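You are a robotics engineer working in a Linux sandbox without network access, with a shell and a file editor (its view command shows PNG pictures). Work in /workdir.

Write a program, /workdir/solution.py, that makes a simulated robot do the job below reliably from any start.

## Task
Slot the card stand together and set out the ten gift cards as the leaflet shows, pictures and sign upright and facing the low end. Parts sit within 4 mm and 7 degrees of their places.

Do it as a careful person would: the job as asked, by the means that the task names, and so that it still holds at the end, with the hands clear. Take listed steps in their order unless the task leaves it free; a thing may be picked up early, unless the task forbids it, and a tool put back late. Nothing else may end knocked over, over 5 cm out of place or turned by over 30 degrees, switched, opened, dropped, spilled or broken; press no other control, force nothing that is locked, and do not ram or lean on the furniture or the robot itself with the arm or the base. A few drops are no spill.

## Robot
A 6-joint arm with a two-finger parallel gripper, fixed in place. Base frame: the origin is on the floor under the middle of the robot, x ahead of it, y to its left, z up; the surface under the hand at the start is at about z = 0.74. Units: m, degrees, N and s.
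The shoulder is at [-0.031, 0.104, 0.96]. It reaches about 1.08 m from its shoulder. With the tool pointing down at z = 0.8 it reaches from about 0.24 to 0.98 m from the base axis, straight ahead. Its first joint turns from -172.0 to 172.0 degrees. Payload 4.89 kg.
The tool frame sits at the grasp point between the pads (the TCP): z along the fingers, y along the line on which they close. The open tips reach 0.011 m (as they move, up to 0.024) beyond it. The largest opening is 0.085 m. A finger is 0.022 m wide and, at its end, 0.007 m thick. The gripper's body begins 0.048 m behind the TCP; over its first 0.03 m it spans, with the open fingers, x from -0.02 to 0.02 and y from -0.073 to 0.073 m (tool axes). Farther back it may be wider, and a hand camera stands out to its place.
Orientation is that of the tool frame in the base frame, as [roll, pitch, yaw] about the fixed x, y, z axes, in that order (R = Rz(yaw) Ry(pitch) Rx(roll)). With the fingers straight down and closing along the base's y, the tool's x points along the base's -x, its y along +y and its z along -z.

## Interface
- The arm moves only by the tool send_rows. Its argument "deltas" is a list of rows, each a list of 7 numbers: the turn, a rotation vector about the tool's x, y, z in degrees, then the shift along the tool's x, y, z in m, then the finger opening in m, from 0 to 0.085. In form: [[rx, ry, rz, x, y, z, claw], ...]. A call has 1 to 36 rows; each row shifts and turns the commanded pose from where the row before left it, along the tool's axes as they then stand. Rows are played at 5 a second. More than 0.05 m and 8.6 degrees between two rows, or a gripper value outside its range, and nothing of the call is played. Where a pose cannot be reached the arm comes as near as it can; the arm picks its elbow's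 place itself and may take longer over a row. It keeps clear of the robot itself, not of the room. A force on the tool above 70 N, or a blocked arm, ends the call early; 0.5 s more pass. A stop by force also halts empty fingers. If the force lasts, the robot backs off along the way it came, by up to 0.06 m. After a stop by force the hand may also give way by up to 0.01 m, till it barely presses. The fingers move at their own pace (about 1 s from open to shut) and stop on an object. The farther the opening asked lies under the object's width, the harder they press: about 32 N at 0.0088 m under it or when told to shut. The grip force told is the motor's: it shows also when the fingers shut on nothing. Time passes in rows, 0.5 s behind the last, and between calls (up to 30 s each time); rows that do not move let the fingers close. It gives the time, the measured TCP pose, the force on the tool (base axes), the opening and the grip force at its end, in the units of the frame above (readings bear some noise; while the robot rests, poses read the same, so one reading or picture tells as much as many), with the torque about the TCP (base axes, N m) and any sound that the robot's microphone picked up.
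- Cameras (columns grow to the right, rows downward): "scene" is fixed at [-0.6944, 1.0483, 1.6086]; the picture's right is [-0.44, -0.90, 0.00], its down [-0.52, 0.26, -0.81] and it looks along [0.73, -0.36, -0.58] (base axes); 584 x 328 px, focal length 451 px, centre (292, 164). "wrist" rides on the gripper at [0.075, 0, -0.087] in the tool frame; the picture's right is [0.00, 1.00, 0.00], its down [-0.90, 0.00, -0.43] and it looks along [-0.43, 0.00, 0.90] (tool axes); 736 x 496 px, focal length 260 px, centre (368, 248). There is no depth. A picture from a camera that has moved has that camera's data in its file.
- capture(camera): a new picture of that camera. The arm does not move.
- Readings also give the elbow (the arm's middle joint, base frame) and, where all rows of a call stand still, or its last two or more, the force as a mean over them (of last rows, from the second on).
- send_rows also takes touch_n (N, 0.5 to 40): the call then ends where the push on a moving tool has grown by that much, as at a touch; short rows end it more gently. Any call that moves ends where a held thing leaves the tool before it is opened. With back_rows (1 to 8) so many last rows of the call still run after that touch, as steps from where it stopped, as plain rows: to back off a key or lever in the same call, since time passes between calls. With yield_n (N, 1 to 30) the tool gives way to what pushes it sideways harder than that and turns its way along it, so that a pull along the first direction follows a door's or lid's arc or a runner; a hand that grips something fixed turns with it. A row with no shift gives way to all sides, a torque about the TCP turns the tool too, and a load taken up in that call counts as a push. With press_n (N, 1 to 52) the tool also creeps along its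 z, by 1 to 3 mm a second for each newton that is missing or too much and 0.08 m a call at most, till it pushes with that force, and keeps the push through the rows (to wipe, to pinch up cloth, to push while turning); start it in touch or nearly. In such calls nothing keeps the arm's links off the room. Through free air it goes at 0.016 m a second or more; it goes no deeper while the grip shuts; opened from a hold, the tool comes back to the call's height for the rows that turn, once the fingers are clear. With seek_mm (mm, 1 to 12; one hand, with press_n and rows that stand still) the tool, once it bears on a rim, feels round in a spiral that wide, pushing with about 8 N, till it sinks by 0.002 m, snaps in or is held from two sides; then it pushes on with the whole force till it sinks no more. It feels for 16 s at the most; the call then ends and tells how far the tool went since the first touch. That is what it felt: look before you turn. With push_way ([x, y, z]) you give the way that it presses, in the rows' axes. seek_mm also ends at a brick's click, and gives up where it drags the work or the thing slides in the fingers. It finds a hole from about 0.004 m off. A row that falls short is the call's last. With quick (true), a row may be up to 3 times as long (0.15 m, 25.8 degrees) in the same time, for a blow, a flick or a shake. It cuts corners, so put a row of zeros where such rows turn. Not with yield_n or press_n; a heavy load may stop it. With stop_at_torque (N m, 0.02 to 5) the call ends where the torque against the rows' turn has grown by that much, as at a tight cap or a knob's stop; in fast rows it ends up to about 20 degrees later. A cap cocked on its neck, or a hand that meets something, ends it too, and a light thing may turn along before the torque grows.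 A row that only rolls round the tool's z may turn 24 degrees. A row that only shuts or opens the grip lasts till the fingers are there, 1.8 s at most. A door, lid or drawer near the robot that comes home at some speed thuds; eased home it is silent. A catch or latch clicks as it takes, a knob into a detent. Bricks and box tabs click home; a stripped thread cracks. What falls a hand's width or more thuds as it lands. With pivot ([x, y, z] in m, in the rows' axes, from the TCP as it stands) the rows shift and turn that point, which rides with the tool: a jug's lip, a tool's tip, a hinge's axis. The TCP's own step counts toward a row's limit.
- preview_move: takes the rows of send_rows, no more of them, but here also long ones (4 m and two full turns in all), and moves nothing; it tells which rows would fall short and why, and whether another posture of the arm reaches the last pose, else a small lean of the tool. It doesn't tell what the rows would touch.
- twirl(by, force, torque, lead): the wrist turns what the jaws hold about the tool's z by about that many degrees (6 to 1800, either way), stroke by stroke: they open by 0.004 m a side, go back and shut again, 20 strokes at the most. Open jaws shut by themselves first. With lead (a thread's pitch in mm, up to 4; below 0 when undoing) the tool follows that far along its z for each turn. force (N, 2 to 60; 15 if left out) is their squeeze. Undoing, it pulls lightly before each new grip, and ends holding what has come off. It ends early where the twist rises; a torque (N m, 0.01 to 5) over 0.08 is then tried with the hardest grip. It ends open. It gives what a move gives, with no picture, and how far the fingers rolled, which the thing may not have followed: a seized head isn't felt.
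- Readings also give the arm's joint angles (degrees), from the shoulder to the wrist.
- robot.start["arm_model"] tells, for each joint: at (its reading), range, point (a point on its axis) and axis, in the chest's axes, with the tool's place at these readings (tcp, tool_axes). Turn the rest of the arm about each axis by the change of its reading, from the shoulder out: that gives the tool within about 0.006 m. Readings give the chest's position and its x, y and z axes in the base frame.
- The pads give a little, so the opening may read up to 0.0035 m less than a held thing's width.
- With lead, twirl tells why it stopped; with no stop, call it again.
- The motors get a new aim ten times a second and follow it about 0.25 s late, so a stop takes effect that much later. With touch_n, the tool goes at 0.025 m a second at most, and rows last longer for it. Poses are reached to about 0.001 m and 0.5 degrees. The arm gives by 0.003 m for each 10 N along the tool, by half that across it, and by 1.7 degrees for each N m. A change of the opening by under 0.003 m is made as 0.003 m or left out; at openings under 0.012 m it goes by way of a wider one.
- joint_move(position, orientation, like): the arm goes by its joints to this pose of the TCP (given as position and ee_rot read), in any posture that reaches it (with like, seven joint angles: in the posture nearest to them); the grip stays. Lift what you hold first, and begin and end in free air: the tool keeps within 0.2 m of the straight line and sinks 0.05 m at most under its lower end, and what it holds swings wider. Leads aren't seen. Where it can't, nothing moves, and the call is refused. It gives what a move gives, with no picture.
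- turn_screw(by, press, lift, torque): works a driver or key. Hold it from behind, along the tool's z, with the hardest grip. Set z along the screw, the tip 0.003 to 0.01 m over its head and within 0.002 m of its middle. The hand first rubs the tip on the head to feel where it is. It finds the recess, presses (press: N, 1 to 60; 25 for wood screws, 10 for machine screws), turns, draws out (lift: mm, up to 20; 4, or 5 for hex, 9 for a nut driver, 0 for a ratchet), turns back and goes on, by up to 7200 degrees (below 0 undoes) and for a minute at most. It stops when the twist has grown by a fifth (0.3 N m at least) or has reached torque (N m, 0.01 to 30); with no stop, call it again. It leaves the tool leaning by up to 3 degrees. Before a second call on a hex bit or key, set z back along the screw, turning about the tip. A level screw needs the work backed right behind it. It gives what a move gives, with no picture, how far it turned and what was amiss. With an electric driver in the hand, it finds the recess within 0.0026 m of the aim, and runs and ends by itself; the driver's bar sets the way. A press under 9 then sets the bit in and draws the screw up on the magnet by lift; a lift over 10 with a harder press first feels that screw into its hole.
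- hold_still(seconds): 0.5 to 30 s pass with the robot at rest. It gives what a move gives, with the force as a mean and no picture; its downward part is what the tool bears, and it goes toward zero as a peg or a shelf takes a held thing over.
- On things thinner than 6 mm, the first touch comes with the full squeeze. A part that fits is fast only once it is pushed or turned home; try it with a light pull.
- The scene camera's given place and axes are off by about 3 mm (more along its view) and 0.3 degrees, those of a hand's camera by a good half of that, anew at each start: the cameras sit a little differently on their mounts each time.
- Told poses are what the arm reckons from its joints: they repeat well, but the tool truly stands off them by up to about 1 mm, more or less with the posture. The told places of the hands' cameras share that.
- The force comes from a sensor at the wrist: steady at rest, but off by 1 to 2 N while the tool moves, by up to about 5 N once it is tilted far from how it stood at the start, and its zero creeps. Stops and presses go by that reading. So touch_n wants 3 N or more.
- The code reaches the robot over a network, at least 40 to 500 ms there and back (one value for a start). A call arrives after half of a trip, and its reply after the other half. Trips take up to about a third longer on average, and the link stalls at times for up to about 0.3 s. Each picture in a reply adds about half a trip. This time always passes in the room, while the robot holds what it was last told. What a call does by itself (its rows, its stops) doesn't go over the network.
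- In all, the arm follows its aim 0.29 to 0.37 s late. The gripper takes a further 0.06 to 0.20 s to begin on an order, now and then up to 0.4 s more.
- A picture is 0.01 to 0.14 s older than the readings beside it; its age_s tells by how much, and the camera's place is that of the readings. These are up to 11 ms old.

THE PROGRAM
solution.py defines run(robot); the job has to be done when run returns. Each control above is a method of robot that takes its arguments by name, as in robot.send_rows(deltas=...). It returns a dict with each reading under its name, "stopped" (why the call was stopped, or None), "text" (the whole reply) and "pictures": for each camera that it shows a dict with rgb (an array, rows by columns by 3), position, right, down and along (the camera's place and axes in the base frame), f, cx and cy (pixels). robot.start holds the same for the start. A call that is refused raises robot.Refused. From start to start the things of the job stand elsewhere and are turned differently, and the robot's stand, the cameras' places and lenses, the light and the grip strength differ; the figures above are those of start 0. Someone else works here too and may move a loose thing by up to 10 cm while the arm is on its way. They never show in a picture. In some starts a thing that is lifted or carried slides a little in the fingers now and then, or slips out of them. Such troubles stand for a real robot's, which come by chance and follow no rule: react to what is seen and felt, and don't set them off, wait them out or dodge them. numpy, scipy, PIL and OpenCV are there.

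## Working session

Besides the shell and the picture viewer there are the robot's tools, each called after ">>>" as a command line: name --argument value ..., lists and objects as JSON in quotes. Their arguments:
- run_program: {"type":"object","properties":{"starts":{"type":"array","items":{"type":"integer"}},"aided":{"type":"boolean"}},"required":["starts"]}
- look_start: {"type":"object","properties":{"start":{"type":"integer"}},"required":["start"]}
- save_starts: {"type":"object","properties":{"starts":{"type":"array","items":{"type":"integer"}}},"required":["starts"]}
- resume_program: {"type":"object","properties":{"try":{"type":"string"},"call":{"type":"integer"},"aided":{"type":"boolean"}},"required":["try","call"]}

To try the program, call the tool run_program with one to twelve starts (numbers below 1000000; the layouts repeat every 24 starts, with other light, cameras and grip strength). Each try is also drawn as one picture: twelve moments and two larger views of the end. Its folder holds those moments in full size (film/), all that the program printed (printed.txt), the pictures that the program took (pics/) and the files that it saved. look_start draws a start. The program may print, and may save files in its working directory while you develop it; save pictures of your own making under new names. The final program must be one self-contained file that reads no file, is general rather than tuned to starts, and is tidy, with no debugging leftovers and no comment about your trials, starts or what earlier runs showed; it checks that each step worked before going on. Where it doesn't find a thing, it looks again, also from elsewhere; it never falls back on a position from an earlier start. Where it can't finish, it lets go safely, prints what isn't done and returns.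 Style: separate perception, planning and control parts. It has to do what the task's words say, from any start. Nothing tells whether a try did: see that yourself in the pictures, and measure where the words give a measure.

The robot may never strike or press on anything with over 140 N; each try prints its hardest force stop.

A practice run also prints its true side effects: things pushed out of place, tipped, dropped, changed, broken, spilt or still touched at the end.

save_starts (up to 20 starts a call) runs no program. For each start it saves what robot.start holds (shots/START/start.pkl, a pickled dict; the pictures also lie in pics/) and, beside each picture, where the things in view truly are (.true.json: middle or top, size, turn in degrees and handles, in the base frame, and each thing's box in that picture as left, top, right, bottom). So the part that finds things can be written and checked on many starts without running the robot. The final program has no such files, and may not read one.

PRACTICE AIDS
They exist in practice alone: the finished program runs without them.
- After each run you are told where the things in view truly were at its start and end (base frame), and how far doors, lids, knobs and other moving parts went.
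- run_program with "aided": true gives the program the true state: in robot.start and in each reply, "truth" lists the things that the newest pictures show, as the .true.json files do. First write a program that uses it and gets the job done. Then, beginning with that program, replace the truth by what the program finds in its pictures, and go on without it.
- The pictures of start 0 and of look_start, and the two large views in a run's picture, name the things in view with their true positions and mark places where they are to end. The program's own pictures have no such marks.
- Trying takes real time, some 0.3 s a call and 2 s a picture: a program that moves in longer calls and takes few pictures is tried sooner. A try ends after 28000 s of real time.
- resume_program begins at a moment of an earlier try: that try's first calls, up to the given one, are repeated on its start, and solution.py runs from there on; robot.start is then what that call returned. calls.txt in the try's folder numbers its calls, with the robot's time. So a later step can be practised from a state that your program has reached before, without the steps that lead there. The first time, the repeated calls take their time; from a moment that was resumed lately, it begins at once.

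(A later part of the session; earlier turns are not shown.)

```bash
cd /workdir; sed -n 1,330p src/m3_perception.py
```

```text
# ======================================================================================
# Perception: cameras and the fitting of shapes to pictures
# ======================================================================================

LINEAR_LIGHT = (np.arange(256, dtype=np.float32) / 255) ** 2.2


def white_of(rgb):
    """The colour of white in a picture: that of its bright, nearly grey parts."""
    colours = rgb[::3, ::3].reshape(-1, 3).astype(np.float32) + 1
    greyish = colours[(colours.min(1) > 0.78 * colours.max(1)) & (colours.min(1) > 70)]
    if len(greyish) < 200:
        return np.full(3, np.percentile(colours, 90))
    return np.median(greyish[greyish.sum(1) >= np.percentile(greyish.sum(1), 40)], axis=0)


def bits_of(colours):
    return sum(1 << ANY.index(colour) for colour in set(colours))


class View:
    """A picture with its camera's pose; for the hand's camera also the tool's pose and opening."""

    def __init__(self, picture, tool=None, opening=None, white=None):
        self.rgb = np.ascontiguousarray(picture["rgb"][..., :3], np.uint8)
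        axes = np.stack([picture["right"], picture["down"], picture["along"]], axis=1)
        self.camera = pose_of(Rotation.from_matrix(axes).as_matrix(), np.array(picture["position"]) * 1000)
        self.focal, self.centre = picture["f"], np.array([picture["cx"], picture["cy"]]) - 0.5
        self.tool, self.opening = tool, opening
        self.white = white_of(self.rgb) if white is None else white

    def gripper(self):
        """The gripper as far as it may hide things, with a margin."""
        solids = gripper_solids(self.tool, self.opening) if self.tool is not None else []
        return [solid._replace(boxes=solid.boxes + [[-1.5], [1.5]]) for solid in solids]

    def project(self, points, camera=None):
        """The pixels and depths of points of the base frame."""
        local = apply(inverse(self.camera if camera is None else camera), points)
        depth = local[..., 2]
        return self.focal * local[..., :2] / np.maximum(depth, 1.0)[..., None] + self.centre, depth

    def shows(self, points, solids=(), margin=6):
        """Which points lie in the picture, with neither the gripper nor the solids in front."""
        pixels, depth = self.project(points)
        seen = (depth > 20) & (pixels > margin).all(-1) & (pixels < 2 * self.centre - margin).all(-1)
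        seen[seen] = ~hidden(self.camera[:3, 3], points[seen], [*solids, *self.gripper()])
        return seen

    def colours(self, pixels):
        """The picture between its pixels, in linear light."""
        light = LINEAR_LIGHT[self.rgb]
        where = [pixels[..., 1], pixels[..., 0]]
        return np.stack([map_coordinates(light[..., c], where, order=1, mode="nearest") for c in range(3)], -1)

    def shades(self, points):
        """The colours seen at points of the base frame, with white as 1."""
        return self.colours(self.project(points)[0]) ** (1 / 2.2) * 255 / self.white

    def hues(self):
        """The nearest of the kit's colours at every second pixel, as a bit."""
        shade = np.log(cv2.GaussianBlur(self.rgb, (0, 0), 0.7)[::2, ::2] / self.white + 0.03)
        hue = shade[..., None, [0, 2]] - shade[..., None, [1]]
        distance = np.linalg.norm(hue - np.array(list(HUES.values())), axis=-1)
        dark = shade.mean(-1) < np.log(0.36)
        distance[dark, ANY.index("white")] = distance[~dark, ANY.index("black")] = np.inf
        return 1 << distance.argmin(-1)

    def render(self, solids):
        """The depth and the colour bits that the solids and the gripper give to every second pixel."""
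        rows, columns = self.hues.shape
        pixels = np.stack(np.meshgrid(np.arange(columns), np.arange(rows)), -1) * 2
        rays = np.dstack([(pixels - self.centre) / self.focal, np.ones((rows, columns))])
        depths, expected = np.full((rows, columns), np.inf), np.full((rows, columns), bits_of(BACKGROUND))
        for pose, boxes, colours in [*solids, *self.gripper()]:
            local = inverse(pose) @ self.camera
            for block, corners, depth in zip(boxes, *self.project(apply(pose, corners_of(boxes)))):
                if not colours or depth.max() < 1:
                    continue
                low, high = np.clip([corners.min(0) / 2, corners.max(0) / 2 + 2], 0, 9999).astype(int)
                window = np.s_[low[1]:high[1], low[0]:high[0]] if depth.min() > 1 else np.s_[:, :]
                ray = rays[window] @ local[:3, :3].T + 1e-9
                near, far = (block[0] - local[:3, 3]) / ray, (block[1] - local[:3, 3]) / ray
                enter, leave = np.minimum(near, far).max(-1), np.maximum(near, far).min(-1)
                hit = (enter < leave) & (enter > 0) & (enter < depths[window])
                depths[window][hit], expected[window][hit] = enter[hit], bits_of(colours)
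        return depths, expected

    def plan(self, frame, x_range, y_range, cell):
        """The picture redrawn on the x-y plane of a frame, and which of its cells are in sight."""
        x, y = np.meshgrid(np.arange(*x_range, cell), np.arange(*y_range, cell))
        points = apply(frame, np.stack([x, y, np.zeros_like(x)], -1))
        pixels = self.project(points)[0].astype(np.float32)
        image = cv2.remap(self.rgb, pixels[..., 0], pixels[..., 1], cv2.INTER_LINEAR).astype(np.float32)
        coarse = points[::4, ::4]
        seen = self.shows(coarse.reshape(-1, 3), margin=2).reshape(coarse.shape[:2]).astype(np.uint8)
        seen = cv2.resize(cv2.erode(seen, np.ones((3, 3))), None, fx=4, fy=4, interpolation=cv2.INTER_NEAREST)
        return image, seen[:x.shape[0], :x.shape[1]] > 0


class EdgeMarks:
    """Points along those edges of a shape that a view should show."""

    def __init__(self, view, shape, pose, solids, spacing=6.0):
        length = np.linalg.norm(shape.end - shape.start, axis=1)
        depth = np.maximum(view.project(apply(pose, (shape.start + shape.end) / 2))[1], 80)
        counts = np.maximum(np.round(length * view.focal / depth / spacing), 1).astype(int)
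        edge = np.repeat(np.arange(len(counts)), counts)
        share = np.concatenate([(np.arange(n) + 0.5) / n for n in counts])
        run = (shape.end - shape.start)[edge] / length[edge, None]
        points = shape.start[edge] + run * (share * length[edge])[:, None]
        pixels = view.project(apply(pose, points))[0]
        along = view.project(apply(pose, points + run))[0] - pixels
        scale = np.linalg.norm(along, axis=1) + 1e-9
        across = np.stack([along[:, 1], -along[:, 0]], 1) / scale[:, None]
        inward = view.project(apply(pose, points + shape.inward[edge]))[0] - pixels
        across *= np.where((across * inward).sum(1) < 0, -1, 1)[:, None]
        keep = np.minimum(share, 1 - share) * length[edge] * scale > 1.5
        keep &= view.shows(apply(pose, points), [*solids, Solid(pose, shape.boxes, ANY)])
        self.view, self.edge, self.points, self.pixels = view, edge[keep], points[keep], pixels[keep]
        self.across, self.contrast = across[keep], shape.contrast[edge][keep]
        self.axis = np.abs(run[keep]).argmax(1)

    def match(self, reach):
        """Finds, within reach pixels across each edge, the step in the picture that it belongs to."""
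        offsets = np.arange(-reach - 2, reach + 2.01, 0.25)
        along = self.across[:, ::-1] * (1, -1)
        probes = (self.pixels[:, None, None] + self.across[:, None, None] * offsets[:, None, None]
                  + along[:, None, None] * np.array([-1.0, 0.0, 1.0])[:, None])
        profile = self.view.colours(probes).mean(2)
        slope = gaussian_filter1d(profile, 2.5, axis=1, order=1) * 4
        steepness = np.linalg.norm(slope, axis=2)
        steepness *= self.contrast[:, None] * slope[..., 0] >= 0
        level = np.linalg.norm(gaussian_filter1d(profile, 4, axis=1), axis=2)
        strength = (steepness / (level + 0.03))[:, 1:-1]
        peak = (steepness[:, 1:-1] >= steepness[:, :-2]) & (steepness[:, 1:-1] > steepness[:, 2:])
        peak &= (np.abs(offsets[1:-1]) <= reach) & (strength > 0.05)
        merit = peak * np.sqrt(strength) * np.exp(-0.5 * (offsets[1:-1] / (0.7 * reach)) ** 2)
        best, rows = merit.argmax(1) + 1, np.arange(len(merit))
        before, at, after = (steepness[rows, best + i] for i in (-1, 0, 1))
        offset = offsets[best] + 0.125 * (before - after) / np.minimum(before - 2 * at + after, -1e-9)
        self.found = merit.any(1)
        self.target = self.pixels + self.across * np.where(self.found, offset, 0)[:, None]
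        return self

    def misfit(self, pose, camera=None):
        """How far, in pixels, each point of the shape at this pose is from its matched step."""
        pixels = self.view.project(apply(pose, self.points), camera)[0]
        return np.where(self.found, ((pixels - self.target) * self.across).sum(1), 9.0)


def robust_solve(misfit, start, spread, tolerance):
    """Gauss-Newton on pixel misfits, with a prior of the given spread around zero on each unknown."""
    values, noise = np.array(start, float), 0.5
    for _ in range(6):
        residual = misfit(values)
        jacobian = np.stack([(misfit(values + 0.01 * e) - residual) / 0.01 for e in np.eye(len(values))], 1)
        weighted = jacobian.T / (1 + (residual / tolerance) ** 2) / noise ** 2
        normal = weighted @ jacobian + np.diag(1 / spread ** 2)
        values -= np.linalg.solve(normal, weighted @ residual + values / spread ** 2)
    return values


class Fit:
    """A shape's pose as found in pictures.

    Of its count of edge points, share is the part that bears it out, and support that in the worst direction.
    """

    def __init__(self, pose, marks):
        self.pose, self.marks = pose, marks
        agree = np.concatenate([np.abs(m.misfit(pose)) < 0.9 for m in marks])
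        axis = np.concatenate([m.axis for m in marks])
        groups = [agree[axis == i] for i in range(3)]
        self.support = min((group.mean() for group in groups if len(group) >= 7), default=0.0)
        self.count, self.share = len(agree), agree.mean() if len(agree) >= 12 else 0.0


def fit_shape(views, shape, guess, spread, solids=(), reaches=(5, 3, 2, 2), start=None, pivot=(0, 0, 0)):
    """Moves a shape from the guess (or from start) until its edges lie on those of the pictures.

    spread tells how far off the guess may be, along and about the shape's axes through pivot.
    """
    base, back = guess @ shift(*pivot), shift(*-np.array(pivot, float))
    values = np.zeros(6) if start is None else difference(base, start @ shift(*pivot))
    for reach in reaches:
        marks = [EdgeMarks(view, shape, base @ twist(values) @ back, solids).match(reach) for view in views]
        values = robust_solve(lambda v: np.concatenate([m.misfit(base @ twist(v) @ back) for m in marks]),
                              values, np.array(spread, float), reach / 5)
    return Fit(base @ twist(values) @ back, marks)


def edge_contrast(view, shape, guess, moves, solids=(), blur=1.2):
    """How much contrast the shape's edges meet at each of the poses guess @ move."""
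    marks = EdgeMarks(view, shape, guess, solids, spacing=8.0)
    if len(marks.points) < 8:
        return np.zeros(len(moves))
    image = cv2.GaussianBlur(np.log(view.rgb + np.float32(25)), (0, 0), blur)
    slope_x, slope_y = (cv2.Sobel(image, cv2.CV_32F, i, 1 - i) * blur / 8 for i in (1, 0))
    scores = []
    for move in moves:
        pixels = view.project(apply(guess @ move, marks.points))[0]
        column, row = np.clip(np.round(pixels), 0, 2 * view.centre - 1).astype(int).T
        slope = slope_x[row, column] * marks.across[:, :1] + slope_y[row, column] * marks.across[:, 1:]
        steepness = np.linalg.norm(slope, axis=1) * (marks.contrast * slope[:, 0] >= 0)
        scores.append(np.mean(steepness / (steepness + 0.12)))
    return np.array(scores)


def search_shape(view, shape, guess, moves, solids=(), blur=1.2):
    return guess @ moves[edge_contrast(view, shape, guess, moves, solids, blur).argmax()]


def grid_of_moves(pivot=(0, 0, 0), **ranges):
    """All combinations of shifts x, y, z and turns rx, ry, rz, each given as (limit, step)."""
    ticks = [np.arange(-ranges[k][0], ranges[k][0] + 1e-6, ranges[k][1]) if k in ranges else [0.0]
             for k in ("x", "y", "z", "rx", "ry", "rz")]
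    there = shift(*pivot)
    back = inverse(there)
    return [there @ twist(step) @ back for step in itertools.product(*ticks)]


def calibrate(views, board, solids):
    """The board's pose and the error of the hand camera's mount, from views at several angles."""
    told = [view.camera for view in views]
    spread = np.array([20, 20, 20, 0.02, 0.02, 5, 1.5, 1.5, 2.0, 0.2, 0.2, 0.2])
    values = np.zeros(12)
    for reach in (7, 5, 3, 2, 2):
        marks = [EdgeMarks(view, BOARD, board @ twist(values[:6]), solids).match(reach) for view in views]

        def misfit(v):
            return np.concatenate([m.misfit(board @ twist(v[:6]), camera @ twist(v[6:]))
                                   for m, camera in zip(marks, told)])

        values = robust_solve(misfit, values, spread, reach / 5)
        for view, camera in zip(views, told):
            view.camera = camera @ twist(values[6:])
    return Fit(board @ twist(values[:6]), marks), twist(values[6:])


# ======================================================================================
# Perception: finding things without a good guess
# ======================================================================================

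EDGE_WORTH = 8.0        # a millimetre of edge tells as much as so many square millimetres of colour


def match_turned(image, template, anchor, angles):
    """Correlates an image with a template at each angle: the best score and angle of each cell.

    anchor is the template's cell (column, row) that the result refers to.
    """
    radius = int(np.hypot(*np.maximum(anchor, np.subtract(template.shape[::-1], anchor)))) + 1
    best, best_angle = np.full(image.shape, -np.inf, np.float32), np.zeros(image.shape)
    for angle in angles:
        matrix = cv2.getRotationMatrix2D(tuple(map(float, anchor)), -float(angle), 1.0)
        matrix[:, 2] += radius - np.array(anchor)
        kernel = cv2.warpAffine(template, matrix, (2 * radius + 1, 2 * radius + 1))
        score = cv2.filter2D(image, -1, kernel, borderType=cv2.BORDER_CONSTANT)
        best_angle[score > best] = angle
        best = np.maximum(best, score)
    return best, best_angle


def find_tray(views):
    """The kit's frame, roughly, from the green mat with the board on it; and how well it matches."""
    cell, extent = 6.0, (-1200.0, 1200.0)
    level = shift(z=SURFACE_HEIGHT - TABLE_Z + MAT_Z)
    votes, counts = 0.0, 0.0
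    for view in views:
        image, seen = view.plan(level, extent, extent, cell)
        red, green, blue = np.moveaxis(image / view.white + 0.02, -1, 0)
        mat = (green > 1.08 * red) & (blue < 1.08 * green) & (blue > 0.95 * red) & (green > 0.2)
        votes, counts = votes + np.where(mat, 1.0, -0.2) * seen, counts + seen
    x, y = np.meshgrid(np.arange(-450, 451, cell), np.arange(-258, 145, cell))
    on_mat = (x > MAT_X[0]) & (x < MAT_X[1]) & (y > MAT_Y[0]) & (y < MAT_Y[1])
    on_board = (np.abs(x) < 125) & (np.abs(y) < 86)
    template = np.where(on_board, -2.0, np.where(on_mat, 1.0, -1.0)).astype(np.float32)
    template = (template - template.mean()) / (on_mat & ~on_board).sum()
    image = (votes / np.maximum(counts, 1)).astype(np.float32)
    score, angle = match_turned(image, template, (450 / cell, 258 / cell), np.arange(0, 360, 3))
    row, column = np.unravel_index(score.argmax(), score.shape)
    origin = shift(extent[0] + column * cell, extent[0] + row * cell, SURFACE_HEIGHT - TABLE_Z)
    return origin @ turn(Z, angle[row, column]), score.max()


def find_board(view, guess):
    coarse = search_shape(view, BOARD, guess, grid_of_moves(x=(36, 4), y=(36, 4), rz=(6, 1.5)), blur=2.5)
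    return fit_shape([view], BOARD, coarse, (10, 10, 10, 0.05, 0.05, 3), reaches=(8, 5, 3, 2))


def is_wood(colours):
    """Which colours, with white as 1, are those of the pale wood's lit faces."""
    red, green, blue = np.moveaxis(colours + 0.02, -1, 0)
    return (red > 1.25 * blue) & (red > green) & (red < 1.5 * green) & (red > 0.4)


def middle_line(view, pose, along, solids):
    """At places along a rail's top face: whether they are in sight, and of pale wood; and how dim the middle is."""
    points = apply(pose, [[(x, y, 0) for y in (-8.5, -1.5, 0.0, 1.5, 8.5)] for x in along])
    colours = view.shades(points)
    light = colours.sum(-1)
    return (view.shows(points.reshape(-1, 3), solids).reshape(-1, 5).all(1), is_wood(colours[:, [0, 4]]).mean(1),
            1 - light[:, 1:4].min(1) / (light[:, [0, 4]].min(1) + 0.01))


def holes_of(name, along):
    """Which places along a rail lie in a slot, and which in a socket."""
    slots, sockets = RAIL_HOLES[name]
    return ((np.abs(along[:, None] - slot_places(slots)) < SLOT_LENGTH / 2).any(1),
            sockets & (np.abs(np.abs(along) - SOCKET_X) < SOCKET_WIDTH / 2))


def read_rail(view, pose, names, solids):
    """Which rail lies along the pose's x axis, and where: the best (agreement, name, pose).

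    The rails are told apart by the dark slots and sockets on their middle line.
    """
    seen, wood, dimming = middle_line(view, pose, np.arange(-260.0, 260.1), solids)
    dark, black = np.clip((dimming - 0.03) / 0.2, 0, 1), np.clip((dimming - 0.15) / 0.3, 0, 1)
    along = np.arange(-160.0, 160.1)
    inside, best = np.abs(along) < RAIL_LENGTH / 2, (0.0, None, pose)
    for name in names:
        slot, socket = holes_of(name, along)
        signs = ((1 - wood, inside), (wood, ~inside), (1 - dark, slot), (1 - black, socket), (black, inside & ~slot & ~socket))
        wrong = sum(np.correlate(found * seen, expected * 1.0) for found, expected in signs)
        visible = np.correlate(seen * 1.0, np.ones_like(along))
        agreement = (1 - wrong / np.maximum(visible, 1)) * (visible > 200)
        place = agreement.argmax()
```

```bash
cd /workdir; sed -n 330,650p src/m3_perception.py
```

```text
        place = agreement.argmax()
        best = max(best, (agreement[place], name, pose @ shift(place - 100.0)), key=lambda entry: entry[0])
    return best


def find_rails(view, kit, names, solids):
    """The poses of the rails that lie on the mat in a view, by name."""
    cell, x_range, y_range = 3.0, (-450.0, 600.0), (-420.0, 270.0)
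    level = kit @ shift(z=MAT_Z + RAIL_HEIGHT)
    image, seen = view.plan(level, x_range, y_range, cell)
    wood = np.where(seen, is_wood(image / view.white), 0.3).astype(np.float32)
    x, y = np.meshgrid(np.arange(-156, 157, cell), np.arange(-27, 28, cell))
    inside = (np.abs(x) < RAIL_LENGTH / 2) & (np.abs(y) < RAIL_WIDTH / 2)
    template = np.where(inside, 1 / inside.sum(), -1 / (~inside).sum()).astype(np.float32)
    score, angle = match_turned(wood, template, (156 / cell, 27 / cell), np.arange(0, 180, 2))
    found, moves, shape = [], grid_of_moves(y=(9, 1), rz=(2.5, 0.5)), RAILS["three slot rail"]
    while score.max() > 0.25 and len(found) < 8:
        row, column = np.unravel_index(score.argmax(), score.shape)
        guess = level @ shift(x_range[0] + column * cell, y_range[0] + row * cell) @ turn(Z, angle[row, column])
        run = turn(Z, angle[row, column])[:2, 0] * RAIL_LENGTH / 2 / cell
        cv2.line(score, *(np.round((column, row) + sign * run).astype(int).tolist() for sign in (-1, 1)), 0.0, 12)
        found.append(read_rail(view, search_shape(view, shape, guess, moves, solids), names, solids))
    rails = {}
    found.sort(key=lambda entry: entry[0])
    for agreement, name, pose in found:
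        if agreement > 0.8:
            fit = fit_shape([view], RAILS[name], pose, (3, 2, 0.3, 0.2, 0.05, 1), solids, reaches=(3, 2, 2))
            if fit.support > 0.65:
                rails[name] = fit.pose
    return rails


def board_white(views, board, solids):
    """The colour of white for the hand's camera, from that of the bare board."""
    points = apply(board, BOARD.tiles[(BOARD.normals[:, 2] > 0)])
    colours = [view.shades(points[view.shows(points, solids)]) * view.white for view in views]
    return np.median(np.concatenate(colours), axis=0) / BOARD_COLOUR


def hues_at(view, points, solids):
    """The colour bits at those of the points that a view shows."""
    column, row = np.round(view.project(points[view.shows(points, solids)])[0] / 2).astype(int).T
    return view.hues[row, column]


def name_cards(view, holders, solids):
    """The colour of the card in each holder, and the share of its border that shows it, at the least."""
    border = CARD.tiles[CARD.plain & (CARD.tiles[:, 1] < -0.9) & (CARD.tiles[:, 2] > 50)]
    shares = np.zeros((len(holders), len(CARD_COLOURS)))
    for lean in (-6, -4, -2, 0, 3, 6):
        cards = [Solid(holder @ turn(X, lean), CARD.boxes, ANY) for holder in holders]
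        for i, card in enumerate(cards):
            hues = hues_at(view, apply(card.pose, border), [*solids, *cards])
            found = [(hues == bits_of([colour])).sum() / max(len(hues), 6) for colour in CARD_COLOURS]
            shares[i] = np.maximum(shares[i], found)
    rows, columns = linear_sum_assignment(-shares)
    return [CARD_COLOURS[i] for i in columns], shares[rows, columns].min()


class Evidence:
    """What pictures say for and against a thing of certain colours, the main one first, being at a place.

    A pixel speaks for it if it has such a colour and the known solids don't account for that; it
    speaks against it if it shows just what the known solids would show without the thing.
    """

    def __init__(self, views, colours, solids):
        self.layers = []
        for view in views:
            depths, expected = view.render(solids)
            for axis in (0, 1):
                expected = np.bitwise_or.reduce([np.roll(expected, step, axis) for step in (-1, 0, 1)])
            main, own, explained = (view.hues & bits > 0 for bits in (bits_of(colours[:1]), bits_of(colours), expected))
            blobs = cv2.blur((own & ~explained).astype(np.float32), (3, 3)) > 0.5
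            values = np.where(explained, np.select([main, own], [0.15, -0.3], -1.0), own & blobs)
            self.layers.append((view, np.pad(depths, 1), np.pad(values, 1)))

    def at(self, points):
        """For each view: its camera's place, the evidence at the points, and whether they are in sight."""
        for view, depths, values in self.layers:
            pixels, depth = view.project(points)
            cells = np.clip(pixels / 2 + 1.5, 0, np.array(values.shape[::-1]) - 1).astype(int)
            seen = (depth > 20) & (depth < depths[cells[..., 1], cells[..., 0]] + 1.0)
            yield view.camera[:3, 3], values[cells[..., 1], cells[..., 0]] * seen, seen

    def weigh(self, shape, poses):
        """The evidence for the shape at each pose, and the area that it is drawn from."""
        rotations = np.swapaxes(poses[:, :3, :3], 1, 2)
        points, normals = shape.tiles @ rotations + poses[:, None, :3, 3], shape.normals @ rotations
        total, area = 0.0, 0.0
        for eye, value, seen in self.at(points):
            rays = eye - points
            size = np.maximum((normals * rays).sum(-1), 0) / np.linalg.norm(rays, axis=-1)
            total += (size * np.where(shape.plain, value, np.maximum(value, 0))).sum(1)
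            area += (size * seen * np.where(shape.plain, 1.0, 0.5)).sum(1)
        return total, area

    def share(self, shape, pose):
        """The evidence for the shape at one pose, from -1 to about 1."""
        total, area = self.weigh(shape, pose[None])
        return total[0] / max(area[0], 200.0)


def measure(view, shape, colours, guess, spread, wobbles, solids, reaches):
    """The fit of a shape that stands at about the guess, give or take one of the wobbles; and the evidence for it."""
    evidence, starts = Evidence([view], colours, solids), np.array([guess @ wobble for wobble in wobbles])
    weights = evidence.weigh(shape, starts)[0]
    merits = weights / max(np.abs(weights).max(), 200.0) + 2 * edge_contrast(view, shape, guess, wobbles, solids)
    found = []
    for start in starts[np.argsort(-merits)[:6]]:
        fit = fit_shape([view], shape, start, spread, solids, reaches)
        strain = np.linalg.norm(difference(start, fit.pose) / spread) + np.linalg.norm(difference(guess, start)[:3]) / 1.5
        share = evidence.share(shape, fit.pose)
        found.append((fit.share + share - 0.04 * strain, fit, share))
    return max(found, key=lambda entry: entry[0])[1:]


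def is_missing(views, shape, colours, pose, solids, name=''):
    """Whether views that have the place in plain sight speak against a shape being at this pose."""
    if sum(view.shows(apply(pose, shape.tiles), solids).mean() for view in views) < 0.8:
        return False
    fit = fit_shape(views, shape, pose, (1.0, 1.0, 0.7, 2.0, 0.5, 0.5), solids, (3, 2, 2))
    note('      audit', name, 'edges %.2f evidence %.2f' % (fit.share, Evidence(views, colours, solids).share(shape, fit.pose)), difference(pose, fit.pose))
    return fit.share < min(0.7, 0.45 - Evidence(views, colours, solids).share(shape, fit.pose))


class Outlines:
    """How near to an edge in the pictures, of the right direction, the edges of a shape lie.

    Those edges in the pictures that the known solids account for are left out.
    """

    DIRECTIONS = 8

    def __init__(self, evidence, shape):
        self.shape, self.layers = shape, []
        lengths = np.linalg.norm(shape.end - shape.start, axis=1)
        counts = np.ceil(lengths / (0.03 * lengths.max() + 6)).astype(int)
        self.edge = np.repeat(np.arange(len(counts)), counts)
        shares = np.concatenate([(np.arange(n) + 0.5) / n for n in counts])
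        self.points = shape.start[self.edge] + (shape.end - shape.start)[self.edge] * shares[:, None]
        self.normals, self.lengths = np.cross(shape.end - shape.start, shape.inward), (lengths / counts)[self.edge]
        for view, depths, _ in evidence.layers:
            image = cv2.GaussianBlur(np.log(view.rgb + np.float32(25)), (0, 0), 1.0)
            slopes = np.stack([cv2.Sobel(image, cv2.CV_32F, i, 1 - i) for i in (1, 0)])
            slope_x, slope_y = np.take_along_axis(slopes, np.square(slopes).sum(0).argmax(-1)[None, ..., None], -1)[..., 0]
            edges = cv2.Canny((slope_x * 1000).astype(np.int16), (slope_y * 1000).astype(np.int16), 110, 220, L2gradient=True)
            depths = depths[1:-1, 1:-1]
            creases = np.abs(cv2.Laplacian(1 / depths, cv2.CV_64F)) * np.minimum(depths, 1e4) * view.focal > 0.3
            edges[cv2.resize(creases.astype(np.uint8), edges.shape[::-1]) > 0] = 0
            direction = np.arctan2(slope_x, -slope_y) / np.pi * self.DIRECTIONS
            distances = [cv2.distanceTransform(((edges == 0) | (np.abs(
                (direction - k + self.DIRECTIONS / 2) % self.DIRECTIONS - self.DIRECTIONS / 2) > 0.8)).astype(np.uint8), cv2.DIST_L2, 3)
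                for k in range(self.DIRECTIONS)]
            self.layers.append((view, depths, np.array(distances)))

    def weigh(self, poses, reach):
        """For each pose, the length of the edges that are within reach pixels of a picture's, less some for the others."""
        rotations, positions = np.swapaxes(poses[:, :3, :3], 1, 2), poses[:, None, :3, 3]
        points, starts, ends = (p @ rotations + positions for p in (self.points, self.shape.start, self.shape.end))
        total = 0.0
        for view, depths, distances in self.layers:
            pixels, depth = view.project(points)
            run = view.project(ends)[0] - view.project(starts)[0]
            direction = np.round(np.arctan2(run[..., 1], run[..., 0]) / np.pi * self.DIRECTIONS).astype(int) % self.DIRECTIONS
            facing = ((self.normals @ rotations) * (view.camera[:3, 3] - starts)).sum(-1) > 0
            column, row = np.moveaxis(np.clip(np.round(pixels), 0, 2 * view.centre - 1).astype(int), -1, 0)
            seen = (np.abs(pixels - view.centre) < view.centre).all(-1) & (depth > 20) & (depth < depths[row // 2, column // 2] + 3)
            near = np.maximum(1 - distances[direction[:, self.edge], row, column] / reach, 0)
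            total += ((near - 0.25) * (seen & facing[:, self.edge])) @ self.lengths
        return total


def hunt(evidence, outlines, shape, kit, place, count=6):
    """The likeliest poses of a shape that may lie any way up near a place in the kit's frame."""
    random = np.random.default_rng(0)
    ticks = np.arange(-240, 241, 8.0)
    cells = np.stack(np.meshgrid(place[0] + ticks, place[1] + ticks, np.arange(TABLE_Z + 2, 200, 6.0)), -1).reshape(-1, 3)
    cells = apply(kit, cells[is_over_table(cells)])
    votes = sum(value for _, value, _ in evidence.at(cells))
    cells = cells[np.argsort(-votes - random.random(len(votes)) * 0.5)[:600]]
    radii = np.sqrt(np.square(shape.tiles - shape.middle).mean(0))
    levers = np.sqrt(np.square(radii).sum() - np.square(radii))

    def poses_of(rotations, middles):
        poses = np.tile(np.eye(4), (len(middles), 1, 1))
        poses[:, :3, :3], poses[:, :3, 3] = rotations, middles - rotations @ shape.middle
        return poses

    def merits(rotations, middles, step):
        poses = poses_of(rotations, middles)
        return evidence.weigh(shape, poses)[0] + EDGE_WORTH * outlines.weigh(poses, 2 + 1.5 * step)

    def distinct(rotations, middles, scores, apart):
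        """The poses that are unlike all better ones, the best first."""
        order = np.argsort(-scores)[:600]
        marks = np.c_[middles, ((rotations * radii) @ np.swapaxes(rotations, 1, 2)).reshape(-1, 9)][order]
        return order[~np.tril(np.linalg.norm(marks[:, None] - marks, axis=2) < apart, -1).any(1)]

    seeds = 3000
    angles = random.uniform(-180, 180, (seeds, 3))
    angles[::2, :2] = random.integers(4, size=(seeds // 2, 2)) * 90
    rotations = Rotation.from_euler("xyz", angles, degrees=True).as_matrix()
    offsets = shape.middle - shape.tiles[random.integers(len(shape.tiles), size=seeds)]
    middles = cells[random.integers(len(cells), size=seeds)] + (rotations @ offsets[..., None])[..., 0] * 0.7
    scores = merits(rotations, middles, 8.0)
    for most, tries, step in ((200, 2, 8.0), (80, 4, 5.0), (30, 10, 2.5), (12, 24, 1.0)):
        order = distinct(rotations, middles, scores, 2 + step)[:most]
        rotations, middles, kept = rotations[order], middles[order], len(order)
        scores = merits(rotations, middles, step)
        for _ in range(18):
            moves = random.normal(size=(kept, tries, 6)) * (random.random((kept, tries, 6)) < 0.4) * step
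            spins = Rotation.from_rotvec(moves[..., 3:].reshape(-1, 3) / levers).as_matrix()
            turned = rotations[:, None] @ spins.reshape(kept, tries, 3, 3)
            moved = middles[:, None] + (rotations[:, None] @ moves[..., :3, None])[..., 0]
            tried = merits(turned.reshape(-1, 3, 3), moved.reshape(-1, 3), step).reshape(kept, tries)
            better = np.flatnonzero(tried.max(1) > scores)
            best = tried.argmax(1)[better]
            rotations[better], middles[better] = turned[better, best], moved[better, best]
            scores[better] = tried[better, best]
    return poses_of(rotations, middles)[distinct(rotations, middles, scores, 2.0)[:count]]


def plausibility(shape, pose, solids, kit):
    """From 1 down to 0 as a shape floats, or sinks into the tray, or sinks deeper than a slot into other things."""
    gaps = [Blocks(some).gaps(shape.blocks, pose, reach=20.0).min()
            for some in ([solid for solid in solids if solid.colours], [Solid(kit, GROUND, ())])]
    slot = SLOT_DEPTH if shape.thickness < 10 else NOTCH_DEPTH
    excess = max(gaps[0] - 2, -gaps[0] - slot - 1, -gaps[1] - 1.5, 0)
    return is_over_table(apply(inverse(kit) @ pose, shape.middle)) / (1 + (excess / 3) ** 2)


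def find_loose(views, shape, colours, solids, kit, place, guesses):
    """The fit of a shape that stands at one of the guesses or lies any way up near a place, and the evidence for it."""
    evidence, best = Evidence(views, colours, solids), (-np.inf, None, 0.0)
    outlines, guesses = Outlines(evidence, shape), np.array(guesses)
    merits = evidence.weigh(shape, guesses)[0] + EDGE_WORTH * outlines.weigh(guesses, 3.0)
    starts = [(pose, (1.5, 1, 1, 2, 1, 1), (3, 2, 2)) for pose in guesses[np.argsort(-merits)[:4]]]
    starts += [(pose, (6, 6, 6, 8, 8, 8), reaches) for pose in hunt(evidence, outlines, shape, kit, place)
               for reaches in ((7, 5, 3, 2), (3, 2, 2))]
    for pose, spread, reaches in starts:
        fit = fit_shape(views, shape, pose, spread, solids, reaches, pivot=shape.middle)
        total = evidence.weigh(shape, fit.pose[None])[0][0] + EDGE_WORTH * outlines.weigh(fit.pose[None], 2.5)[0]
        likely = plausibility(shape, fit.pose, solids, kit)
        if total * fit.share ** 3 * likely > best[0]:
            best = total * fit.share ** 3 * likely, fit, evidence.share(shape, fit.pose) * likely
    return best[1:]


def face_of(views, shape, pose, solids):
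    """The print on a plate's front, from the view that shows the most of it; NaN where it doesn't."""
    (left, front, bottom), (right, _, top) = shape.boxes[0]
    x, z = np.meshgrid(np.arange(left + 5, right - 4.9), np.arange(bottom + 10, top - 9.9))
    points = apply(pose, np.stack([x, np.full_like(x, front), z], -1))
    best = (0.15, np.full((*x.shape, 3), np.nan))
    for view in views:
        ray = view.camera[:3, 3] - points.mean((0, 1))
        seen = view.shows(points.reshape(-1, 3), solids).reshape(*x.shape, 1) * np.ones(3)
        merit = seen.mean() * -pose[:3, 1] @ ray / np.linalg.norm(ray)
        if merit > best[0]:
            shades = np.log(view.shades(points) + 0.1) * seen
            fine, coarse = (cv2.GaussianBlur(shades, (0, 0), blur) / (cv2.GaussianBlur(seen, (0, 0), blur) + 1e-9)
                            for blur in (1.2, 5.0))
            best = merit, np.where(seen > 0, fine - coarse, np.nan)
    return best[1]


def likeness(face, known):
    """The correlation of two prints at their best small offset, lessened if the first is faint; None if little was seen."""
    scores = []
    for offset in itertools.product((-2, -1, 0, 1, 2), repeat=2):
        moved = np.roll(face, offset, (0, 1))
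        both = ~np.isnan(moved + known).any(-1)
        if both.mean() > 0.3:
            first, second = moved[both], known[both]
            scores.append((first * second).mean() / (max(first.std(), 0.4 * second.std()) * second.std()))
    return max(scores, default=None)


def orient(views, shape, pose, known, solids):
    """The pose of a printed plate turned so that it agrees with its known print; and whether that was seen."""
    poses = [pose @ flip for flip in shape.flips()]
    scores = [likeness(face_of(views, shape, flipped, solids), known) for flipped in poses]
    note('      orient', scores)
    best = max(range(4), key=lambda i: 0.4 if scores[i] is None else scores[i])
    return poses[best], scores[best] is not None and scores[best] > 0.4


def identify_rail(views, names, pose, solids):
    """Which of the named rails, the first if in doubt, has its outline at this pose; and its own pose.

    That is rolled so that the slots are on the face that shows them, or else on one that is out of sight.
    """
    along, rolls = np.arange(-140.0, 140.1), []
    for angle in (0, 90, 180, 270):
        fit = fit_shape(views, BLANK_RAIL, pose @ BLANK_RAIL.turned(X, angle), (4, 3, 3, 8, 1, 1), solids, (3, 2, 2),
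                        pivot=BLANK_RAIL.middle)
        total, weight = np.zeros((2, len(along)))
        for view in views:
            seen, _, dimming = middle_line(view, fit.pose, along, solids)
            ray = view.camera[:3, 3] - fit.pose[:3, 3]
            facing = seen * max(0.0, fit.pose[:3, 2] @ ray / np.linalg.norm(ray) - 0.25)
            total, weight = total + facing * dimming, weight + facing
        dimming, middle = total / (weight + 1e-9), (weight > 0.05) & (np.abs(along) < SIDE_X)
        slots = np.median(dimming[middle]) if middle.sum() > 50 else 0.08
        rolls.append((min(slots, 0.3) + 0.2 * fit.share, slots, fit.pose, dimming, weight))
    note('      identify', [np.round(roll[:2], 2).tolist() for roll in rolls])
    _, slots, pose, dimming, weight = max(rolls, key=lambda roll: roll[0])
    if slots < 0.15:
        return names[0], pose
    wrong = [(np.abs(np.clip(dimming / slots, 0, 1) - np.logical_or(*holes_of(name, along))) * (weight > 0.05)).sum()
             + 5 * (name != names[0]) for name in names]
    note('      wrong', np.round(wrong))
    name = names[np.argmin(wrong)]
    return name, fit_shape(views, RAILS[name], pose, (3, 1, 1, 2, 0.5, 0.5), solids, (3, 2, 2), pivot=BLANK_RAIL.middle).pose
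```

```bash
cd /workdir; cat dev/t_held.py dev/t_tip.py dev/lg.py dev/sub.py build.sh dev/p1.py dev/inject.py; ls dev; ls -d tries/* 2>/dev/null | tail -3; ls
```

```text
from lg import *
def held_views(r):
    L,V=loadrun(r)
    for f in L['fits']:
        if f['spread'][0]==0.7 and f['spread'][3]==0.1:
            v=V[f['views'][0]]
            for name,sh in (('card',CARD),('side',SIDE),('topper',TOPPER),('sign',SIGN)):
                c=[s for s in f['solids'] if np.array_equal(s[1],sh.boxes) and sh.blocks.distances(apply(inverse(s[0])@v.tool,[(0,0,18)])).min()<3]
                if c: yield name,sh,v,c[0][0],[Solid(*s) for s in f['solids'] if s is not c[0]]
if __name__=='__main__':
    ims=[]
    for a in sys.argv[1:]:
        r,idx=a.split(':')
        for name,sh,v,pose,solids in held_views(r):
            if str(v.index) not in idx.split(','): continue
            s=3; x0,y0=333,60; im=cv2.convertScaleAbs(cv2.resize(v.rgb[y0:y0+290,x0:x0+70,::-1],None,fx=s,fy=s,interpolation=cv2.INTER_CUBIC),alpha=1.5)
            m=EdgeMarks(v,sh,pose,[],spacing=2)
            for p in m.pixels[m.axis==1]: cv2.circle(im,tuple(np.round((p-(x0,y0)+.5)*s-.5).astype(int)),1,(0,255,0),-1)
            cv2.putText(im,f'{r} v{v.index}',(3,18),0,.6,(0,0,255),2); ims.append(im)
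    save(ims,9)
from lg import *
ims=[]
for r in sys.argv[1:]:
    L,V=loadrun(r)
    for f in L['fits']:
        if f['shape']=='socket rail' and f['spread'][0]==0.7 and any(np.array_equal(s[1],TOPPER.boxes) and np.linalg.norm(s[0][:3,3]-V[f['views'][0]].tool[:3,3])<100 for s in f['solids']):
            v=V[f['views'][0]]; pose=min((s[0] for s in f['solids'] if np.array_equal(s[1],TOPPER.boxes)),key=lambda p:np.linalg.norm(p[:3,3]-v.tool[:3,3]))
            s=5; x0,y0=338,205; im=cv2.convertScaleAbs(cv2.resize(v.rgb[y0:y0+130,x0:x0+60,::-1],None,fx=s,fy=s,interpolation=cv2.INTER_CUBIC),alpha=1.6)
            m=EdgeMarks(v,TOPPER,pose,[],spacing=3)
            for p in m.pixels: cv2.circle(im,tuple(np.round((p-(x0,y0)+.5)*s-.5).astype(int)),1,(0,255,0),-1)
            cv2.putText(im,f'{r} v{v.index}',(3,18),0,.6,(0,0,255),2); ims.append(im)
save(ims,6)
"""helpers to load a run's log"""
import sys,glob,pickle; sys.path.insert(0,'/workdir/dev')
from core import *
import core; core.note=lambda *a:None
np.set_printoptions(precision=2,suppress=True,linewidth=200)
def loadrun(n):
    D=glob.glob('/workdir/runs/%03d_%s'%(int(str(n).split('.')[0]),'start'+str(n).split('.')[1] if '.' in str(n) else '*'))[0]; L=pickle.load(open(D+'/log.pkl','rb'))
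    class VS:
        def __getitem__(s,i):
            v=View.__new__(View); v.__dict__.update(L['views'][i]); v.rgb=cv2.imread(f'{D}/v{i:03d}.png')[...,::-1].copy(); v.white=L['views'][i].get('white',white_of(v.rgb)); return v
        def __len__(s): return len(L['views'])
    return L,VS()
def rectify(v,frame,ur,vr,s=8,grid=10,gain=1.3):
    "frame's x-z plane"
    U,V=np.meshgrid(np.arange(ur[0],ur[1],1/s),np.arange(vr[1],vr[0],-1/s))
    q=v.project(apply(frame,np.stack([U,0*U,V],-1)))[0].astype(np.float32)
    im=cv2.convertScaleAbs(cv2.remap(v.rgb[...,::-1].copy(),q[...,0],q[...,1],cv2.INTER_CUBIC),alpha=gain); ov=im.copy()
    if grid:
        for a in range(int(np.ceil(ur[0]/grid))*grid,int(ur[1]),grid):
            x=int((a-ur[0])*s); cv2.line(ov,(x,0),(x,im.shape[0]),(255,255,0),1)
            for i in (im,ov): cv2.putText(i,str(a),(x+2,12),0,0.4,(0,0,255),1)
        for a in range(int(np.ceil(vr[0]/grid))*grid,int(vr[1]),grid):
            y=int((vr[1]-a)*s); cv2.line(ov,(0,y),(im.shape[1],y),(255,255,0),1)
            for i in (im,ov): cv2.putText(i,str(a),(2,y-2),0,0.4,(0,0,255),1)
    return cv2.addWeighted(im,0.7,ov,0.3,0)
def overlay(v,shape,pose,solids=(),s=3,pad=25,gain=1.3,size=None):
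    m=EdgeMarks(v,shape,pose,solids).match(2)
    allp=v.project(apply(pose,np.r_[shape.start,shape.end]))[0]
    P=m.pixels if len(m.pixels)>3 else allp
    lo=np.clip(P.min(0)-pad,0,None).astype(int); hi=np.minimum(P.max(0)+pad,v.rgb.shape[1::-1]).astype(int)
    if size: s=min(size[0]/(hi-lo)[0],size[1]/(hi-lo)[1])
    im=cv2.convertScaleAbs(cv2.resize(v.rgb[lo[1]:hi[1],lo[0]:hi[0],::-1],None,fx=s,fy=s,interpolation=cv2.INTER_CUBIC),alpha=gain)
    r=m.misfit(pose)
    for p,e in zip(m.pixels,r):
        cv2.circle(im,tuple(np.round(((p-lo+.5)*s-.5)*16).astype(int)),20,(0,255,0) if abs(e)<.9 else (0,0,255),-1,cv2.LINE_AA,4)
    if size:
        out=np.zeros((size[1],size[0],3),np.uint8); im=im[:size[1],:size[0]]; out[:im.shape[0],:im.shape[1]]=im; im=out
    return im
def save(ims,cols=99,name='a'):
    h=max(i.shape[0] for i in ims); 
    rows=[np.hstack([np.pad(i,((0,h-i.shape[0]),(0,2),(0,0))) for i in ims[k:k+cols]]) for k in range(0,len(ims),cols)]
    w=max(r.shape[1] for r in rows)
    cv2.imwrite(f'/workdir/view/{name}.png',np.vstack([np.pad(r,((0,2),(0,w-r.shape[1]),(0,0))) for r in rows]))
def sub(f,a,b,n=1):
    f={'1':'m1_geometry','2':'m2_kit','3':'m3_perception','4':'m4_planning','5':'m5_control','6':'m6_job'}.get(str(f),f)
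    f=f if '/' in f else f'/workdir/src/{f}.py'
    s=open(f).read(); assert s.count(a)>=1,(f,a); assert n==0 or s.count(a)==1,('many',f,a); open(f,'w').write(s.replace(a,b))
def between(f,a,b,new):
    f={'1':'m1_geometry','2':'m2_kit','3':'m3_perception','4':'m4_planning','5':'m5_control','6':'m6_job'}.get(str(f),f)
    f=f if '/' in f else f'/workdir/src/{f}.py'
    s=open(f).read(); i=s.index(a); k=s.index(b,i) if b else len(s); open(f,'w').write(s[:i]+new+s[k:])
#!/bin/bash
# usage: build.sh [tail files...]
cd /workdir; cat src/m[1-5]*.py > dev/core.py; cat dev/core.py "$@" > solution.py; python3 -m py_compile solution.py
SEED, MOST, CHANCE = 1, 4, dict(Card=0.3, Topper=0.5, Sign=0.6)

# ---- practice: the hand opens at a random row of a carry ----
_INJ = dict(armed=False, rng=None, count=0, seen=set())
_travel = Workplace.travel
def _tr(self, goal):
    if _INJ['rng'] is None and self.kit is not None:
        _INJ['rng'] = np.random.default_rng(int(abs(self.kit[0, 3]) * 100) + SEED)
    part = self.held
    if part and part.name not in _INJ['seen'] and part.tries <= 2 and _INJ['count'] < MOST:
        _INJ['seen'].add(part.name)
        if _INJ['rng'].random() < CHANCE.get(type(part).__name__, 0):
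            _INJ['armed'] = True; _INJ['count'] += 1; _INJ['width'] = self.arm.holding
    _travel(self, goal)
Workplace.travel = _tr
_getattr = _Spy.__getattr__
def _ga(s, name):
    call = _getattr(s, name)
    def wrapped(**k):
        if name == 'send_rows' and _INJ['armed']:
            _INJ['armed'] = False
            rows = k['deltas']; n = int(_INJ['rng'].integers(3, max(4, len(rows) - 3)))
            rows = [list(r) for r in rows[:n + 2]]
            for r in rows[n:]: r[6] = round((_INJ['width'] + 16) / 1000, 4)
            out = dict(call(deltas=rows)); out['stopped'] = f'stopped in row {n}: the held thing left the tool (practice)'
            note('   INJECTED drop in row', n, 'of', len(k['deltas']))
            return out
        return call(**k)
    return wrapped
_Spy.__getattr__ = _ga
ba.py
batch.sh
core.py
d1.py
drill.py
dropstat.py
exp1.py
exp2.py
fit1.py
fit2.py
fit3.py
hooks.py
inject.py
leafpos.py
lg.py
lib0.py
lifts.py
m2.py
miss.py
mont.py
ov.py
p1.py
plot.py
railstat.py
rec.sh
resume.py
resume_state.py
sec.sh
sim.py
simlog.py
simview.py
slides.py
start6.py
sub.py
t_col.py
t_col2.py
t_drop.py
t_faces.py
t_false.py
t_found.py
t_held.py
t_hunt.py
t_ident.py
t_inhand.py
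t_inhand2.py
t_inhand3.py
t_lab.py
t_loose.py
t_loose2.py
t_meas.py
t_meas2.py
t_orient.py
t_ov.py
t_plan.py
t_rails.py
t_ret.py
t_tip.py
t_tray.py
t_x.py
tail_level.py
tail_slips.py
tools.py
vs.py
why.py
__pycache__
build.sh
dev
pics
runs
sheet.py
shots
solution.py
src
src_v1
src_v2
src_v3
src_v4
src_v5
start0
tab.py
view
```

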